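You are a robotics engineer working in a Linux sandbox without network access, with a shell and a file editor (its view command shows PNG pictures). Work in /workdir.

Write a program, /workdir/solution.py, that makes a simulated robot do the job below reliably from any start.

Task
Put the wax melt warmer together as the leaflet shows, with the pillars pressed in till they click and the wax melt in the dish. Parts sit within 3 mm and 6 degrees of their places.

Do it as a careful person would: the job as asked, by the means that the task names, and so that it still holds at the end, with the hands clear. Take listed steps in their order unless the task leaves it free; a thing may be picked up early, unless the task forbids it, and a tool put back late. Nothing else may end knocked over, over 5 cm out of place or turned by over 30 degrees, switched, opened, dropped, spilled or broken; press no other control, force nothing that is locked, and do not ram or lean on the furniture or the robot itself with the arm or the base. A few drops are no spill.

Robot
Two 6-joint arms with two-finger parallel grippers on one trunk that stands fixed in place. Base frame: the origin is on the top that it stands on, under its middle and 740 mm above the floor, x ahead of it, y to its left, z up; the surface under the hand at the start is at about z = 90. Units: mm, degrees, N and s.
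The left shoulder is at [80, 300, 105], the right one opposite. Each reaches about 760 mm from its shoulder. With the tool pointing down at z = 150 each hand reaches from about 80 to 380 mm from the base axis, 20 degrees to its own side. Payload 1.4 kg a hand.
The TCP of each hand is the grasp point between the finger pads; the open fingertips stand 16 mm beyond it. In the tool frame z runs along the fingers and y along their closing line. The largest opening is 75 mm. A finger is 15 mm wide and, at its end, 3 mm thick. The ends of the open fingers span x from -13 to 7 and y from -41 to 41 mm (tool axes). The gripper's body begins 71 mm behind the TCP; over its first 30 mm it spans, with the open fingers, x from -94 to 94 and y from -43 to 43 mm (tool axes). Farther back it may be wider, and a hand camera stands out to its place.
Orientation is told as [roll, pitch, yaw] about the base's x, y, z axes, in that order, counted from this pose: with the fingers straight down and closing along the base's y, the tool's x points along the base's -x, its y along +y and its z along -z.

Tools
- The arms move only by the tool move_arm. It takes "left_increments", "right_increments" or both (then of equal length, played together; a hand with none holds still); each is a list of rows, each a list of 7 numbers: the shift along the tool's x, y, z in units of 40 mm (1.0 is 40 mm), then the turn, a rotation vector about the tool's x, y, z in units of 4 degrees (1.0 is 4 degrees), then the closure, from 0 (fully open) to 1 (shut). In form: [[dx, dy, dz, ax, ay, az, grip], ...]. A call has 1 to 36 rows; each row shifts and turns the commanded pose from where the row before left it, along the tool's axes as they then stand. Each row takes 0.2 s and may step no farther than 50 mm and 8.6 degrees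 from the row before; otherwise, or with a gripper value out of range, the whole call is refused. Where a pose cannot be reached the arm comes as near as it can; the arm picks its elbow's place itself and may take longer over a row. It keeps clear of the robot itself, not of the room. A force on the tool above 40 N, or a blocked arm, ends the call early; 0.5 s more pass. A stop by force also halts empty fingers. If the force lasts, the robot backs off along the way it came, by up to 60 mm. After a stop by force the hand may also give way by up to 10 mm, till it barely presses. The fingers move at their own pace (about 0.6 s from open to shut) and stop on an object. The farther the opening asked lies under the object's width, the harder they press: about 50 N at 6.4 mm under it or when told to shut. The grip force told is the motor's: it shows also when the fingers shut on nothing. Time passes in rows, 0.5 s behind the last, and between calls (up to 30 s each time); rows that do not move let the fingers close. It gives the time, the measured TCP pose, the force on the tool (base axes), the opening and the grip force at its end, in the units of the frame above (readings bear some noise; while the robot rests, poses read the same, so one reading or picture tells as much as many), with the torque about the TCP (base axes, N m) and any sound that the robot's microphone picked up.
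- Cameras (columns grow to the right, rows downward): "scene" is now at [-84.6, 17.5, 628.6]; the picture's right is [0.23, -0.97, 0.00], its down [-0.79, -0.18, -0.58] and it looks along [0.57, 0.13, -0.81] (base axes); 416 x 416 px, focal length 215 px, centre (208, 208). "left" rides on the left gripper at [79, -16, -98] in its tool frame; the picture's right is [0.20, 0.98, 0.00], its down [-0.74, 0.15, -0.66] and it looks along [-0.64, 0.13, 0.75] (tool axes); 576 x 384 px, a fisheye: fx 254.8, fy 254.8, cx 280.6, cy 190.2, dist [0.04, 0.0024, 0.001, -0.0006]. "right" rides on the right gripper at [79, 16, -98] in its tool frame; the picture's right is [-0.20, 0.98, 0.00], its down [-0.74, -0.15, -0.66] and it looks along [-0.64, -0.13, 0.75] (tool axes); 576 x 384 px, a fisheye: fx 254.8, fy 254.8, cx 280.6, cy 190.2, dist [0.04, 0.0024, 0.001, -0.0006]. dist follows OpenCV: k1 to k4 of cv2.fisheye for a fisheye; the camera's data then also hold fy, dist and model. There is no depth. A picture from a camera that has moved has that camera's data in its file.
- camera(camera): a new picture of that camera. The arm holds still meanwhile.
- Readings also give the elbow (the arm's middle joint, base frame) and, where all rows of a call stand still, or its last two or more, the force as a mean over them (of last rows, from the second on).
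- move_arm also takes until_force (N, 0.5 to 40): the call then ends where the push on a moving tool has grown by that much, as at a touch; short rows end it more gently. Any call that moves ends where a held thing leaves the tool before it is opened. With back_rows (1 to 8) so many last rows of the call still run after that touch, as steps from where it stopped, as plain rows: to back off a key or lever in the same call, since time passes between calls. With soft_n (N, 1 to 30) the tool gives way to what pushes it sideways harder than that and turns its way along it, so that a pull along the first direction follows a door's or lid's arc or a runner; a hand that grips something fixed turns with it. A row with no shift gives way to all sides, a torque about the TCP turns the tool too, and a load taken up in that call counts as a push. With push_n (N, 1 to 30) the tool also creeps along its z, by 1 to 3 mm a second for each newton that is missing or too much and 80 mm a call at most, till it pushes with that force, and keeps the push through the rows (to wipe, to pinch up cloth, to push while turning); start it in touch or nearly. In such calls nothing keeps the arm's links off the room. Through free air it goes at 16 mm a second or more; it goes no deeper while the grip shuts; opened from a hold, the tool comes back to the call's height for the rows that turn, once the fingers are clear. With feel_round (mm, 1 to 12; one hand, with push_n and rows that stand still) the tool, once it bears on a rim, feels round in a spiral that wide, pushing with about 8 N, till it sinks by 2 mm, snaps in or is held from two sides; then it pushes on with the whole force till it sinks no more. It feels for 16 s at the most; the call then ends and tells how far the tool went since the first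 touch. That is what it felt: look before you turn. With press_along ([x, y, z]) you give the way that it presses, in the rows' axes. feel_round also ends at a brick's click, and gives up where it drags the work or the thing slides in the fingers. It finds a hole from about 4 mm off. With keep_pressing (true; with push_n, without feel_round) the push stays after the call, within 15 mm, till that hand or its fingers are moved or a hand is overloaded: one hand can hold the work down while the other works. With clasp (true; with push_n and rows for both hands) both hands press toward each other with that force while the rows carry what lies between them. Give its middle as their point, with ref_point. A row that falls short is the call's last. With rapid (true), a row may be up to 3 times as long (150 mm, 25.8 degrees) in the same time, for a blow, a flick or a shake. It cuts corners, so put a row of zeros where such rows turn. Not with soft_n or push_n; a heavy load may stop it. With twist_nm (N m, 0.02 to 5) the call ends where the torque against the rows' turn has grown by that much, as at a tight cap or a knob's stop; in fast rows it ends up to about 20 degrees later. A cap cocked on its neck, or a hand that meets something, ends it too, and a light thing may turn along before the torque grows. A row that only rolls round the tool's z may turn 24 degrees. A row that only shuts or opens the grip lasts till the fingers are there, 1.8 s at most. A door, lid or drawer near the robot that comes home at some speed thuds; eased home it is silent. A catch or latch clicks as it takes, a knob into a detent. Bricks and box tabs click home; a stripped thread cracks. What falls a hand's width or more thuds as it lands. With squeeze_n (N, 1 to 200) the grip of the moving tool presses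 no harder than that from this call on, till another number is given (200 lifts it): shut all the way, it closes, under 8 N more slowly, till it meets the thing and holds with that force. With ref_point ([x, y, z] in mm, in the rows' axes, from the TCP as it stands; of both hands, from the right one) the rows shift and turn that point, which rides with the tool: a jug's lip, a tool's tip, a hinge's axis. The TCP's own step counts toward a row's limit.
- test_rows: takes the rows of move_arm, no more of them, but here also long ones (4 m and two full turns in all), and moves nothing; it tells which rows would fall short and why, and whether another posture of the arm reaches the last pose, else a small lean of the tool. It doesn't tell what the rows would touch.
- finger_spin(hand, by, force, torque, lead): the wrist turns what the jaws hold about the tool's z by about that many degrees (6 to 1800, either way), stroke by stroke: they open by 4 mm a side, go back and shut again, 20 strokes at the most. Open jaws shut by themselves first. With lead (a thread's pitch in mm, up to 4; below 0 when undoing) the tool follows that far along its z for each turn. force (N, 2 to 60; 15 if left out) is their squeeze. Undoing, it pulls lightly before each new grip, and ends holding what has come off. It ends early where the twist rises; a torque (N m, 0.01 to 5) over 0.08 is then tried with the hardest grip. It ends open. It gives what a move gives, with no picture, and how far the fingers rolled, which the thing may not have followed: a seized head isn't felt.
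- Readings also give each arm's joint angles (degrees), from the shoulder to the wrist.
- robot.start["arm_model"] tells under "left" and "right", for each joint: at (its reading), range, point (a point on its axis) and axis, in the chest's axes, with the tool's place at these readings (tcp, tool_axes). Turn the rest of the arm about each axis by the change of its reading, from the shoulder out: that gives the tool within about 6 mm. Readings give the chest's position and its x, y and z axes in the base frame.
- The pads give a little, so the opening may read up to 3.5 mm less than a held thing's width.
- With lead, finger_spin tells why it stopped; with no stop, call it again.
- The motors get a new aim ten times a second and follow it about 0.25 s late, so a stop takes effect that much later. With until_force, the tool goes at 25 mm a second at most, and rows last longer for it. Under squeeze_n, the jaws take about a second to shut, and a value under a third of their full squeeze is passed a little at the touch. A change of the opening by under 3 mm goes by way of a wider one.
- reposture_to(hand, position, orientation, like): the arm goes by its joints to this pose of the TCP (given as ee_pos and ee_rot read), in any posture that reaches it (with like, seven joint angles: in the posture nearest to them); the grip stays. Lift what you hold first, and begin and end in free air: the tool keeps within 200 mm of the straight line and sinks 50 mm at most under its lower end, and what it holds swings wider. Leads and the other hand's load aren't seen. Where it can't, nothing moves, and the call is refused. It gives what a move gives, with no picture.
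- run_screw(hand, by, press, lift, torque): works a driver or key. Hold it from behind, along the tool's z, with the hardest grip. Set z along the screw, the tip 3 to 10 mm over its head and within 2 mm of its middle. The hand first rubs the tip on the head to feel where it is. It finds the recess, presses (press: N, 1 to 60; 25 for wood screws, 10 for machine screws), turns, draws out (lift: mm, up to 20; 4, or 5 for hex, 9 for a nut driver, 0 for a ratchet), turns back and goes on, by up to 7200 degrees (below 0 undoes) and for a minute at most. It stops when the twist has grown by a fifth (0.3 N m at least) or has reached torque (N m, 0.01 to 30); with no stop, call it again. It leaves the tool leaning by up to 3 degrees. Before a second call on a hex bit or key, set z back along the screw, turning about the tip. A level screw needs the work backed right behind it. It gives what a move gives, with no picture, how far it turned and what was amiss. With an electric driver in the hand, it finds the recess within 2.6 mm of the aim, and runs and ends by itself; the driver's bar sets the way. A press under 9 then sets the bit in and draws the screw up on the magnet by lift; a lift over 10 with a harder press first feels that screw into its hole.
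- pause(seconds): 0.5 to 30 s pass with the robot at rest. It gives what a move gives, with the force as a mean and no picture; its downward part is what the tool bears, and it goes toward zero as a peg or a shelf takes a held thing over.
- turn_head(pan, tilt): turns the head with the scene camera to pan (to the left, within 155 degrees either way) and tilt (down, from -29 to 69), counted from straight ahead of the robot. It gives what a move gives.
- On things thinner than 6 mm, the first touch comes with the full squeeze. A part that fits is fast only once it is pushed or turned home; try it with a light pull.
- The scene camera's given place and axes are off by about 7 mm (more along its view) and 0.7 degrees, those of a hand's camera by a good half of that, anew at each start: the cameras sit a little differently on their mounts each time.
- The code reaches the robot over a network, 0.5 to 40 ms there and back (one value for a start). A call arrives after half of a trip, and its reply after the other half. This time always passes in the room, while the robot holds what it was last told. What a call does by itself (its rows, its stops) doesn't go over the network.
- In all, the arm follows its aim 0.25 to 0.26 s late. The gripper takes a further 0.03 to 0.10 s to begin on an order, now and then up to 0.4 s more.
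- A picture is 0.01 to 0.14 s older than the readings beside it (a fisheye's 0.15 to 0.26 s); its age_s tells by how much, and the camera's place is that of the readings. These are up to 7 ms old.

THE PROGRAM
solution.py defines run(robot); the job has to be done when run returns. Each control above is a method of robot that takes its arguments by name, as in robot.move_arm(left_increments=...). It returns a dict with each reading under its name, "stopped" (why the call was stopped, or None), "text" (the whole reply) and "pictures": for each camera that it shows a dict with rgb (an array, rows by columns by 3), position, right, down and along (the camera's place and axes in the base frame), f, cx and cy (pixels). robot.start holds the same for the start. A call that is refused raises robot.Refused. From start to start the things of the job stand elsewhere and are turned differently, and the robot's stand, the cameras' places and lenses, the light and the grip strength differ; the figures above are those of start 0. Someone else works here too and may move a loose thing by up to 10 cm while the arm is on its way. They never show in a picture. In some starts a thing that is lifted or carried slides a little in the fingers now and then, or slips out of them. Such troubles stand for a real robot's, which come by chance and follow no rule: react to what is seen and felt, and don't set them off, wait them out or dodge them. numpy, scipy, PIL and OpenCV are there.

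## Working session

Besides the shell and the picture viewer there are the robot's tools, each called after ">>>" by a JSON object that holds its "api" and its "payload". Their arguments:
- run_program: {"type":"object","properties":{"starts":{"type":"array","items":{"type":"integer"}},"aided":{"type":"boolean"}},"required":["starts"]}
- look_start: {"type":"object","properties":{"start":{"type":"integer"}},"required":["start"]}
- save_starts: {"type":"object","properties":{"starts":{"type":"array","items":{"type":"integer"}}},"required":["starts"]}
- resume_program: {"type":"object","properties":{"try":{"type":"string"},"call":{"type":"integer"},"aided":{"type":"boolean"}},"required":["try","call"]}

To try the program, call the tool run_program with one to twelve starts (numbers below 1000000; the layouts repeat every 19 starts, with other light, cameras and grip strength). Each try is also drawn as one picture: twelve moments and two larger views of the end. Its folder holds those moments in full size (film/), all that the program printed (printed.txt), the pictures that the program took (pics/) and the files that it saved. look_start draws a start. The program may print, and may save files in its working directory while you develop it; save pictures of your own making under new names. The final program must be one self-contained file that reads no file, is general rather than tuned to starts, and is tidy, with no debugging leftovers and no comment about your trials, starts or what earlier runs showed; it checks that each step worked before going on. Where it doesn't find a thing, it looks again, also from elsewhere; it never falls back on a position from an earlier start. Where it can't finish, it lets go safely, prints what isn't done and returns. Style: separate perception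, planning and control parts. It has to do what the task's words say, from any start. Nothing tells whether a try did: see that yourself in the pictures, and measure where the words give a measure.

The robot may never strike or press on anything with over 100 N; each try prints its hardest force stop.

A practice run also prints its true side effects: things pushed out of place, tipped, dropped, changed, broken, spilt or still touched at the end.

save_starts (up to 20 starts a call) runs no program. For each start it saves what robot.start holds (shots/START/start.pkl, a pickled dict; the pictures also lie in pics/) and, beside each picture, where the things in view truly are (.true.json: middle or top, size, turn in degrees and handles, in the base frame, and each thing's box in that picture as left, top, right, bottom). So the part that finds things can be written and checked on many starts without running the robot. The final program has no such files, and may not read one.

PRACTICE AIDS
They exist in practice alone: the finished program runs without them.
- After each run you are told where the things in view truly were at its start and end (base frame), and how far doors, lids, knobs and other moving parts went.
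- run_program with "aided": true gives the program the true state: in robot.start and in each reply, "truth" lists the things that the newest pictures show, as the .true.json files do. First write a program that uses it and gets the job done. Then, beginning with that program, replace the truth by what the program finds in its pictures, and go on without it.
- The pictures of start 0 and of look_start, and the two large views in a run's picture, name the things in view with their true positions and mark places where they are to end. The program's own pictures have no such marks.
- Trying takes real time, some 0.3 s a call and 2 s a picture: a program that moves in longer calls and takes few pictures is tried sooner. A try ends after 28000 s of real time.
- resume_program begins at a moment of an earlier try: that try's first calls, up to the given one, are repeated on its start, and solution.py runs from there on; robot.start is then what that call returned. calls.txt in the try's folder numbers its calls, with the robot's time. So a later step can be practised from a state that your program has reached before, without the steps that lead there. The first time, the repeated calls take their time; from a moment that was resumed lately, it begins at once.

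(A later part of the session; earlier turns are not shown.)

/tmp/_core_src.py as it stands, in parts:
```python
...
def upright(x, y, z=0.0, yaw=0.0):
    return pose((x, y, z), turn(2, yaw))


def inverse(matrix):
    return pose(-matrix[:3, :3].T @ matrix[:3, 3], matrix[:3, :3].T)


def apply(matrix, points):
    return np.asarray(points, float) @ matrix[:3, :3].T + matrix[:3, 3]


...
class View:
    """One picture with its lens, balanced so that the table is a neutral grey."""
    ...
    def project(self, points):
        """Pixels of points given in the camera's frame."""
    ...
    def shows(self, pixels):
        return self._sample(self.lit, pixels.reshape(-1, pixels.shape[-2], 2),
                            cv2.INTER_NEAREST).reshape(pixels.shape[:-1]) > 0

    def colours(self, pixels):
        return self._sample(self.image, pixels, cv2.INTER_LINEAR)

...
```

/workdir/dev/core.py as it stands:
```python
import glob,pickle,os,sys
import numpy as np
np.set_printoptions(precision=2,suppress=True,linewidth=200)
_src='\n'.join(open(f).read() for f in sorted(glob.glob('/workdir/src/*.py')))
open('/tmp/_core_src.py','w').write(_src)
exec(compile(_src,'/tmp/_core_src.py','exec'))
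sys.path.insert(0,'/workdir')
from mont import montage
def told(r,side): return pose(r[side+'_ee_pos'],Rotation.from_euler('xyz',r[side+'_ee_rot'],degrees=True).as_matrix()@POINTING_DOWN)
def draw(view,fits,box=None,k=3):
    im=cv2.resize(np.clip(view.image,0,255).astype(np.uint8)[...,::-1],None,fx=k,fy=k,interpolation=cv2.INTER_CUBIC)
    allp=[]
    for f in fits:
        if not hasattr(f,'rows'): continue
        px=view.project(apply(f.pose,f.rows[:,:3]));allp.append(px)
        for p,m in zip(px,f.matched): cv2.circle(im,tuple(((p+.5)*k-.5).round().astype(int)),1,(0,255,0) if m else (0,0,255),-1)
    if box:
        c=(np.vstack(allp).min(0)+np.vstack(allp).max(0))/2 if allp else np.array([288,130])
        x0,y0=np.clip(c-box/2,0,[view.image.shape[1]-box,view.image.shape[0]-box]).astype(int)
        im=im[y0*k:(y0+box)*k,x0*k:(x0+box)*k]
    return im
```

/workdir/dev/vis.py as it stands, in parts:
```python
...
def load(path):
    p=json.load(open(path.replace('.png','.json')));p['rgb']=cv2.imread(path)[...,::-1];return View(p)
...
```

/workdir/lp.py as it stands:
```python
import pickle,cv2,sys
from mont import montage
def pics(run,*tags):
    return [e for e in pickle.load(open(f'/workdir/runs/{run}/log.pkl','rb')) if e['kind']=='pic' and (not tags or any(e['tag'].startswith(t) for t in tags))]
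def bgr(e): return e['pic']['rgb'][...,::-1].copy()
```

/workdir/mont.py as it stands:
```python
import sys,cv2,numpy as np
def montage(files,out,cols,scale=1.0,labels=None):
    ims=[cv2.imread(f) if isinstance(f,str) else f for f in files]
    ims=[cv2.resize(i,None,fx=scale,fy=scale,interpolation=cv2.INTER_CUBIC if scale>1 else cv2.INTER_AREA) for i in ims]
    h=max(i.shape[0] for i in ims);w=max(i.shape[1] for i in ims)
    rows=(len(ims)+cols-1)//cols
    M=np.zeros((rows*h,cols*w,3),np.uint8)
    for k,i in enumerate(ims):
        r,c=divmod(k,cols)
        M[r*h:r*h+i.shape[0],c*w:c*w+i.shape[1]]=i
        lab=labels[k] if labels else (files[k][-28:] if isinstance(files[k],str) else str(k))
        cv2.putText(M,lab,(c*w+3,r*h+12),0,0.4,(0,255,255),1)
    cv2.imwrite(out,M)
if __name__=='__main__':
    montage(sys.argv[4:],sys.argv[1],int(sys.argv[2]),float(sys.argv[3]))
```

>>> {"api": "run_program", "payload": {"starts": [10,11,12,13,14,15,16,17,18], "aided": true}}

```text
start 10: the program ran to its end; ended at 19 s after 18 calls; force stops 0; side effects: none; picture: runs/009_start10/film.png
truly, at the start (base frame, mm): slate base middle [241.0, 165.0, 11.0], turned -47.0 degrees; tealight middle [364.0, 277.0, 8.0], turned 108.0 degrees; dish ring middle [84.0, -88.0, 5.0], turned 49.0 degrees; melt dish middle [413.0, -61.0, 16.0], turned -86.0 degrees; wax melt middle [242.0, 376.0, 10.0], turned -78.0 degrees; brass pillar middle [474.0, 154.0, 60.0], turned -124.0 degrees; brass pillar middle [449.0, 117.0, 60.0], turned -124.0 degrees; brass pillar middle [424.0, 80.0, 60.0], turned -124.0 degrees; pillar rack middle [449.0, 117.0, 11.0], turned -124.0 degrees; warmer leaflet middle [655.0, 88.0, 133.0], turned -139.0 degrees
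truly, at the end (base frame, mm): slate base middle [241.0, 165.0, 11.0], turned -47.0 degrees; tealight middle [364.0, 277.0, 8.0], turned 108.0 degrees; dish ring middle [84.0, -88.0, 5.0], turned 49.0 degrees; melt dish middle [413.0, -61.0, 16.0], turned -86.0 degrees; wax melt middle [242.0, 376.0, 10.0], turned -78.0 degrees; brass pillar middle [474.0, 154.0, 60.0], turned -124.0 degrees; brass pillar middle [449.0, 117.0, 60.0], turned -124.0 degrees; brass pillar middle [424.0, 80.0, 60.0], turned -124.0 degrees; pillar rack middle [449.0, 117.0, 11.0], turned -124.0 degrees

start 11: the program ran to its end; ended at 19 s after 18 calls; force stops 0; side effects: none; picture: runs/009_start11/film.png
truly, at the start (base frame, mm): slate base middle [147.0, -37.0, 11.0], turned 9.0 degrees; tealight middle [301.0, 131.0, 8.0], turned -122.0 degrees; dish ring middle [334.0, -171.0, 5.0], turned 103.0 degrees; melt dish middle [424.0, -48.0, 16.0], turned 63.0 degrees; wax melt middle [230.0, 289.0, 10.0], turned -48.0 degrees; brass pillar middle [403.0, 254.0, 60.0], turned -91.0 degrees; brass pillar middle [402.0, 209.0, 60.0], turned -91.0 degrees; brass pillar middle [401.0, 164.0, 60.0], turned -91.0 degrees; pillar rack middle [402.0, 209.0, 11.0], turned -91.0 degrees; warmer leaflet middle [594.0, 269.0, 133.0], turned -94.0 degrees
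truly, at the end (base frame, mm): slate base middle [147.0, -37.0, 11.0], turned 9.0 degrees; tealight middle [301.0, 131.0, 8.0], turned -122.0 degrees; dish ring middle [334.0, -171.0, 5.0], turned 103.0 degrees; melt dish middle [424.0, -48.0, 16.0], turned 63.0 degrees; wax melt middle [230.0, 289.0, 10.0], turned -48.0 degrees; brass pillar middle [403.0, 254.0, 60.0], turned -91.0 degrees; brass pillar middle [402.0, 209.0, 60.0], turned -91.0 degrees; brass pillar middle [401.0, 164.0, 60.0], turned -91.0 degrees; pillar rack middle [402.0, 209.0, 11.0], turned -91.0 degrees; warmer leaflet middle [594.0, 269.0, 133.0], turned -94.0 degrees

start 12: the program ran to its end; ended at 19 s after 18 calls; force stops 0; side effects: none; picture: runs/009_start12/film.png
truly, at the start (base frame, mm): slate base middle [308.0, 307.0, 11.0], turned -79.0 degrees; tealight middle [340.0, 156.0, 8.0], turned 37.0 degrees; dish ring middle [219.0, 97.0, 5.0], turned 22.0 degrees; melt dish middle [301.0, -53.0, 16.0], turned -88.0 degrees; wax melt middle [462.0, 384.0, 10.0], turned 53.0 degrees; brass pillar middle [562.0, 342.0, 60.0], turned -128.0 degrees; brass pillar middle [534.0, 307.0, 60.0], turned -128.0 degrees; brass pillar middle [506.0, 272.0, 60.0], turned -128.0 degrees; second window handle middle [555.0, -193.0, 487.0], turned to 0.0 degrees (shut 0.0, open 90.0)
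truly, at the end (base frame, mm): slate base middle [308.0, 307.0, 11.0], turned -79.0 degrees; tealight middle [340.0, 156.0, 8.0], turned 37.0 degrees; dish ring middle [219.0, 97.0, 5.0], turned 22.0 degrees; melt dish middle [301.0, -53.0, 16.0], turned -88.0 degrees; wax melt middle [462.0, 384.0, 10.0], turned 53.0 degrees; brass pillar middle [562.0, 342.0, 60.0], turned -128.0 degrees; brass pillar middle [534.0, 307.0, 60.0], turned -128.0 degrees; brass pillar middle [506.0, 272.0, 60.0], turned -128.0 degrees; pillar rack middle [534.0, 307.0, 11.0], turned -128.0 degrees; warmer leaflet middle [688.0, 223.0, 133.0], turned -135.0 degrees
truly, parts that move: second window handle turns from 0 (shut) to 90 (open) degrees: 0 at the start, 0 to 0 on the way, 0 at the end

start 13: the program ran to its end; ended at 20 s after 18 calls; force stops 0; side effects: none; picture: runs/009_start13/film.png
truly, at the start (base frame, mm): slate base middle [271.0, 321.0, 11.0], turned -147.0 degrees; tealight middle [284.0, 81.0, 8.0], turned -176.0 degrees; dish ring middle [116.0, 86.0, 5.0], turned -145.0 degrees; melt dish middle [338.0, 6.0, 16.0], turned -63.0 degrees; wax melt middle [402.0, 372.0, 10.0], turned 66.0 degrees; brass pillar middle [475.0, 346.0, 60.0], turned -119.0 degrees; brass pillar middle [454.0, 306.0, 60.0], turned -119.0 degrees; brass pillar middle [432.0, 267.0, 60.0], turned -119.0 degrees; pillar rack middle [454.0, 306.0, 11.0], turned -119.0 degrees; warmer leaflet middle [640.0, 258.0, 133.0], turned -134.0 degrees; second window handle middle [555.0, -263.0, 487.0], turned to 0.0 degrees (shut 0.0, open 90.0)
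truly, at the end (base frame, mm): slate base middle [271.0, 321.0, 11.0], turned -147.0 degrees; tealight middle [284.0, 81.0, 8.0], turned -176.0 degrees; dish ring middle [116.0, 86.0, 5.0], turned -145.0 degrees; melt dish middle [338.0, 6.0, 16.0], turned -63.0 degrees; wax melt middle [402.0, 372.0, 10.0], turned 66.0 degrees; brass pillar middle [475.0, 346.0, 60.0], turned -119.0 degrees; brass pillar middle [454.0, 306.0, 60.0], turned -119.0 degrees; brass pillar middle [432.0, 267.0, 60.0], turned -119.0 degrees; pillar rack middle [454.0, 306.0, 11.0], turned -119.0 degrees; warmer leaflet middle [640.0, 258.0, 133.0], turned -134.0 degrees
truly, parts that move: second window handle turns from 0 (shut) to 90 (open) degrees: 0 at the start, 0 to 0 on the way, 0 at the end

start 14: the program ran to its end; ended at 20 s after 18 calls; force stops 0; side effects: none; picture: runs/009_start14/film.png
truly, at the start (base frame, mm): slate base middle [504.0, 475.0, 11.0], turned 48.0 degrees; tealight middle [341.0, 378.0, 8.0], turned -16.0 degrees; dish ring middle [295.0, 99.0, 5.0], turned -58.0 degrees; melt dish middle [420.0, -15.0, 16.0], turned 6.0 degrees; wax melt middle [354.0, 240.0, 10.0], turned -155.0 degrees; brass pillar middle [464.0, 359.0, 60.0], turned -142.0 degrees; brass pillar middle [429.0, 331.0, 60.0], turned -142.0 degrees; brass pillar middle [394.0, 303.0, 60.0], turned -142.0 degrees; pillar rack middle [429.0, 331.0, 11.0], turned -142.0 degrees; warmer leaflet middle [628.0, 229.0, 133.0], turned -137.0 degrees; second window handle middle [555.0, -193.0, 487.0], turned to 0.0 degrees (shut 0.0, open 90.0)
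truly, at the end (base frame, mm): slate base middle [504.0, 475.0, 11.0], turned 48.0 degrees; tealight middle [341.0, 378.0, 8.0], turned -16.0 degrees; dish ring middle [295.0, 99.0, 5.0], turned -58.0 degrees; melt dish middle [420.0, -15.0, 16.0], turned 6.0 degrees; wax melt middle [354.0, 240.0, 10.0], turned -155.0 degrees; brass pillar middle [464.0, 359.0, 60.0], turned -142.0 degrees; brass pillar middle [429.0, 331.0, 60.0], turned -142.0 degrees; brass pillar middle [394.0, 303.0, 60.0], turned -142.0 degrees; pillar rack middle [429.0, 331.0, 11.0], turned -142.0 degrees; warmer leaflet middle [628.0, 229.0, 133.0], turned -137.0 degrees
truly, parts that move: second window handle turns from 0 (shut) to 90 (open) degrees: 0 at the start, 0 to 0 on the way, 0 at the end

start 15: the program ran to its end; ended at 20 s after 18 calls; force stops 0; side effects: none; picture: runs/009_start15/film.png
truly, at the start (base frame, mm): slate base middle [261.0, -1.0, 11.0], turned 164.0 degrees; tealight middle [369.0, 437.0, 8.0], turned 49.0 degrees; dish ring middle [346.0, 165.0, 5.0], turned -23.0 degrees; melt dish middle [138.0, 196.0, 16.0], turned 81.0 degrees; wax melt middle [453.0, 345.0, 10.0], turned -24.0 degrees; brass pillar middle [521.0, 309.0, 60.0], turned -114.0 degrees; brass pillar middle [503.0, 268.0, 60.0], turned -114.0 degrees; brass pillar middle [484.0, 227.0, 60.0], turned -114.0 degrees; pillar rack middle [503.0, 268.0, 11.0], turned -114.0 degrees; warmer leaflet middle [632.0, 118.0, 133.0], turned -135.0 degrees; second window handle middle [520.0, -228.0, 487.0], turned to 0.0 degrees (shut 0.0, open 90.0)
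truly, at the end (base frame, mm): slate base middle [261.0, -1.0, 11.0], turned 164.0 degrees; tealight middle [369.0, 437.0, 8.0], turned 49.0 degrees; dish ring middle [346.0, 165.0, 5.0], turned -23.0 degrees; melt dish middle [138.0, 196.0, 16.0], turned 81.0 degrees; wax melt middle [453.0, 345.0, 10.0], turned -24.0 degrees; brass pillar middle [521.0, 309.0, 60.0], turned -114.0 degrees; brass pillar middle [503.0, 268.0, 60.0], turned -114.0 degrees; brass pillar middle [484.0, 227.0, 60.0], turned -114.0 degrees; pillar rack middle [503.0, 268.0, 11.0], turned -114.0 degrees; warmer leaflet middle [632.0, 118.0, 133.0], turned -135.0 degrees; second window handle middle [520.0, -228.0, 487.0], turned to 0.0 degrees (shut 0.0, open 90.0)
truly, parts that move: second window handle turns from 0 (shut) to 90 (open) degrees: 0 at the start, 0 to 0 on the way, 0 at the end

start 16: the program ran to its end; ended at 19 s after 18 calls; force stops 0; side effects: none; picture: runs/009_start16/film.png
truly, at the start (base frame, mm): slate base middle [325.0, 163.0, 11.0], turned 159.0 degrees; tealight middle [600.0, 328.0, 8.0], turned 161.0 degrees; dish ring middle [156.0, 2.0, 5.0], turned 52.0 degrees; melt dish middle [311.0, -28.0, 16.0], turned -137.0 degrees; wax melt middle [443.0, 294.0, 10.0], turned 89.0 degrees; brass pillar middle [562.0, 224.0, 60.0], turned -131.0 degrees; brass pillar middle [532.0, 190.0, 60.0], turned -131.0 degrees; brass pillar middle [503.0, 156.0, 60.0], turned -131.0 degrees; pillar rack middle [532.0, 190.0, 11.0], turned -131.0 degrees; warmer leaflet middle [718.0, 129.0, 133.0], turned -134.0 degrees; second window handle middle [555.0, -263.0, 487.0], turned to 0.0 degrees (shut 0.0, open 90.0)
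truly, at the end (base frame, mm): slate base middle [325.0, 163.0, 11.0], turned 159.0 degrees; tealight middle [600.0, 328.0, 8.0], turned 161.0 degrees; dish ring middle [156.0, 2.0, 5.0], turned 52.0 degrees; melt dish middle [311.0, -28.0, 16.0], turned -137.0 degrees; wax melt middle [443.0, 294.0, 10.0], turned 89.0 degrees; brass pillar middle [562.0, 224.0, 60.0], turned -131.0 degrees; brass pillar middle [532.0, 190.0, 60.0], turned -131.0 degrees; brass pillar middle [503.0, 156.0, 60.0], turned -131.0 degrees; pillar rack middle [532.0, 190.0, 11.0], turned -131.0 degrees
truly, parts that move: second window handle turns from 0 (shut) to 90 (open) degrees: 0 at the start, 0 to 0 on the way, 0 at the end

start 17: the program ran to its end; ended at 19 s after 18 calls; force stops 0; side effects: none; picture: runs/009_start17/film.png
truly, at the start (base frame, mm): slate base middle [169.0, -97.0, 11.0], turned -110.0 degrees; tealight middle [175.0, 115.0, 8.0], turned -33.0 degrees; dish ring middle [421.0, -81.0, 5.0], turned 125.0 degrees; melt dish middle [342.0, -269.0, 16.0], turned 119.0 degrees; wax melt middle [264.0, 174.0, 10.0], turned 145.0 degrees; brass pillar middle [372.0, 224.0, 60.0], turned -87.0 degrees; brass pillar middle [375.0, 179.0, 60.0], turned -87.0 degrees; brass pillar middle [377.0, 134.0, 60.0], turned -87.0 degrees; warmer leaflet middle [551.0, 236.0, 133.0], turned -92.0 degrees; pillar rack middle [375.0, 179.0, 11.0], turned -87.0 degrees
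truly, at the end (base frame, mm): slate base middle [169.0, -97.0, 11.0], turned -110.0 degrees; tealight middle [175.0, 115.0, 8.0], turned -33.0 degrees; dish ring middle [421.0, -81.0, 5.0], turned 125.0 degrees; melt dish middle [342.0, -269.0, 16.0], turned 119.0 degrees; wax melt middle [264.0, 174.0, 10.0], turned 145.0 degrees; brass pillar middle [372.0, 224.0, 60.0], turned -87.0 degrees; brass pillar middle [375.0, 179.0, 60.0], turned -87.0 degrees; brass pillar middle [377.0, 134.0, 60.0], turned -87.0 degrees; pillar rack middle [375.0, 179.0, 11.0], turned -87.0 degrees; warmer leaflet middle [551.0, 236.0, 133.0], turned -92.0 degrees

start 18: the program ran to its end; ended at 20 s after 18 calls; force stops 0; side effects: none; picture: runs/009_start18/film.png
truly, at the start (base frame, mm): slate base middle [380.0, 177.0, 11.0], turned -125.0 degrees; tealight middle [216.0, 420.0, 8.0], turned 179.0 degrees; dish ring middle [183.0, 182.0, 5.0], turned -133.0 degrees; melt dish middle [234.0, 13.0, 16.0], turned 28.0 degrees; wax melt middle [257.0, 349.0, 10.0], turned -45.0 degrees; brass pillar middle [501.0, 344.0, 60.0], turned -144.0 degrees; brass pillar middle [465.0, 317.0, 60.0], turned -144.0 degrees; pillar rack middle [501.0, 344.0, 11.0], turned -144.0 degrees
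truly, at the end (base frame, mm): slate base middle [380.0, 177.0, 11.0], turned -125.0 degrees; tealight middle [216.0, 420.0, 8.0], turned 179.0 degrees; dish ring middle [183.0, 182.0, 5.0], turned -133.0 degrees; melt dish middle [234.0, 13.0, 16.0], turned 28.0 degrees; wax melt middle [257.0, 349.0, 10.0], turned -45.0 degrees; brass pillar middle [538.0, 370.0, 60.0], turned -144.0 degrees; brass pillar middle [501.0, 344.0, 60.0], turned -144.0 degrees; brass pillar middle [465.0, 317.0, 60.0], turned -144.0 degrees; pillar rack middle [501.0, 344.0, 11.0], turned -144.0 degrees
truly, parts that move: second window handle turns from 0 (shut) to 90 (open) degrees: 0 at the start, 0 to 0 on the way, 0 at the end
```

```bash
cd /workdir; ls runs; python3 -c "
from lp import *
import glob,os
r=[os.path.basename(x) for x in glob.glob('runs/*_start13')][-1]
montage([bgr(e) for e in pics(r,'survey')],'v/a.png',3)
"
```

```text
002_start0
003_start11
004_start5
005_start2
005_start24
005_start5
006_start5
008_start0
008_start1
008_start2
008_start3
008_start4
008_start5
008_start6
008_start7
008_start8
008_start9
009_start10
009_start11
009_start12
009_start13
009_start14
009_start15
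009_start16
009_start17
009_start18
```

View /workdir/v/a.png

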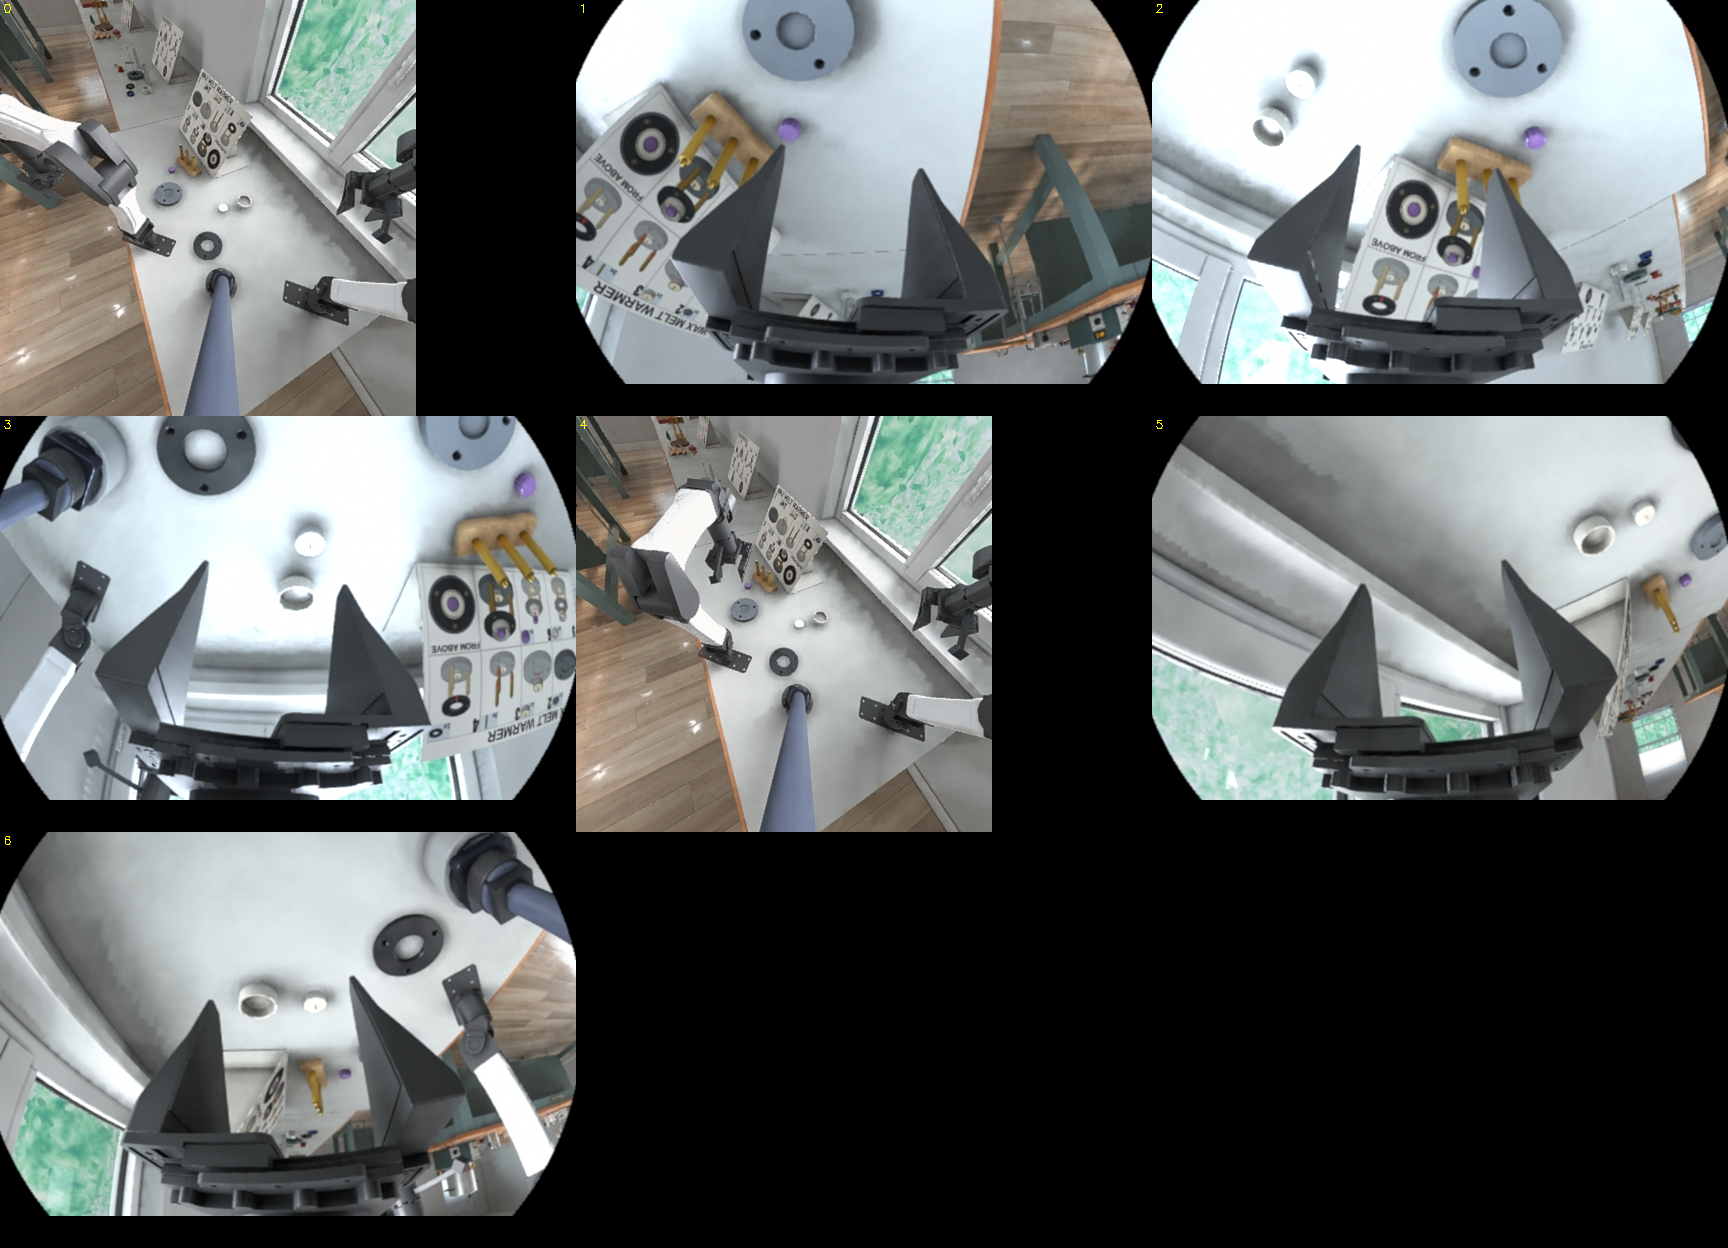

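```bash
cd /workdir && cat > dev/data.py <<'EOF'
import glob,pickle,numpy as np
def survey(i):
    f=glob.glob(f'/workdir/runs/00[89]_start{i}/log.pkl')[0]
    L=[e for e in pickle.load(open(f,'rb')) if e['kind']=='pic']
    T={}
    for e in L:
        for t in e['truth'] or []:
            if 'centre' in t: T[(t['name'],tuple(t['centre']))]=t
    return L,list(T.values())
EOF
cat > t10.py <<'EOF'
import sys;sys.path.insert(0,'dev')
from core import *;from data import *
ims=[]
for name in('tealight','melt dish'):
  for i in range(19):
    L,T=survey(i);t=[t for t in T if t['name']==name][0];best=[]
    for e in L[3:]:
        v=View(e['pic']);P=apply(inverse(v.told_pose),np.array([t['centre']]));px=v.project(P)[0]
        if P[0,2]<0 or not v.shows(px[None])[0]: continue
        size=v.focal/np.linalg.norm(P)*(45 if name=='tealight' else 55)
        im=cv2.getRectSubPix(e['pic']['rgb'][...,::-1].copy(),(int(2*size),int(2*size)),tuple(px.astype(float)))
        best.append((e['cam'],np.linalg.norm(px-[288,110]),cv2.resize(im,(130,130),interpolation=cv2.INTER_CUBIC)))
    ims.append(np.vstack([[b for b in best if b[0]=='scene'][0][2],min([b for b in best if b[0]!='scene'],key=lambda b:b[1])[2]]))
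  ims.append(ims[-1]*0)
montage(ims,'v/a.png',10)
EOF
python3 t10.py && echo ok
```

```text
ok
```

View /workdir/v/a.png

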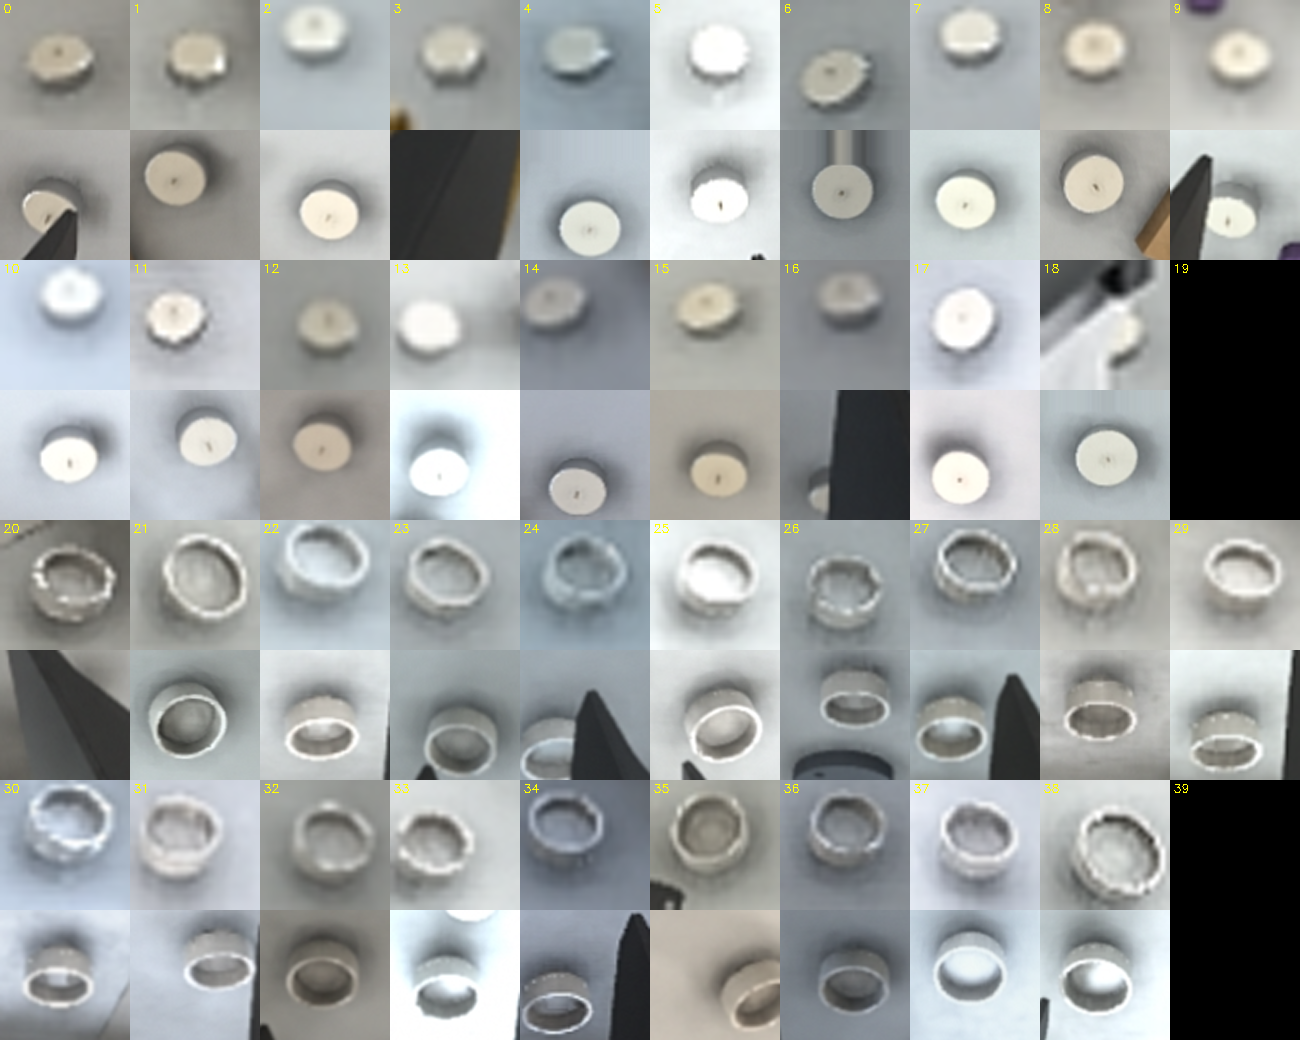

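```bash
cd /workdir && cat > t11.py <<'EOF'
import sys;sys.path.insert(0,'dev')
from core import *;from data import *
ims=[]
for i in (6,11,17,2,7,14):
    L,T=survey(i);t=[t for t in T if t['name']=='warmer leaflet'][0]
    v=View(L[3]['pic'])
    F=upright(*t['centre'][:2],0,t['yaw'])
    u,w=np.meshgrid(np.arange(-240,240,1.),np.arange(330,-30,-1.))
    lean=np.radians(27)
    P=np.stack([u,-96+w*np.sin(lean),w*np.cos(lean)],-1)
    im=v.colours(v.project(apply(inverse(v.told_pose)@F,P)))
    im=np.clip(im,0,255).astype(np.uint8)[...,::-1].copy()
    cv2.rectangle(im,(30,33),(450,330),(0,255,0),1);ims.append(im)
montage(ims,'v/a.png',3)
EOF
python3 t11.py && echo ok
```

```text
ok
```

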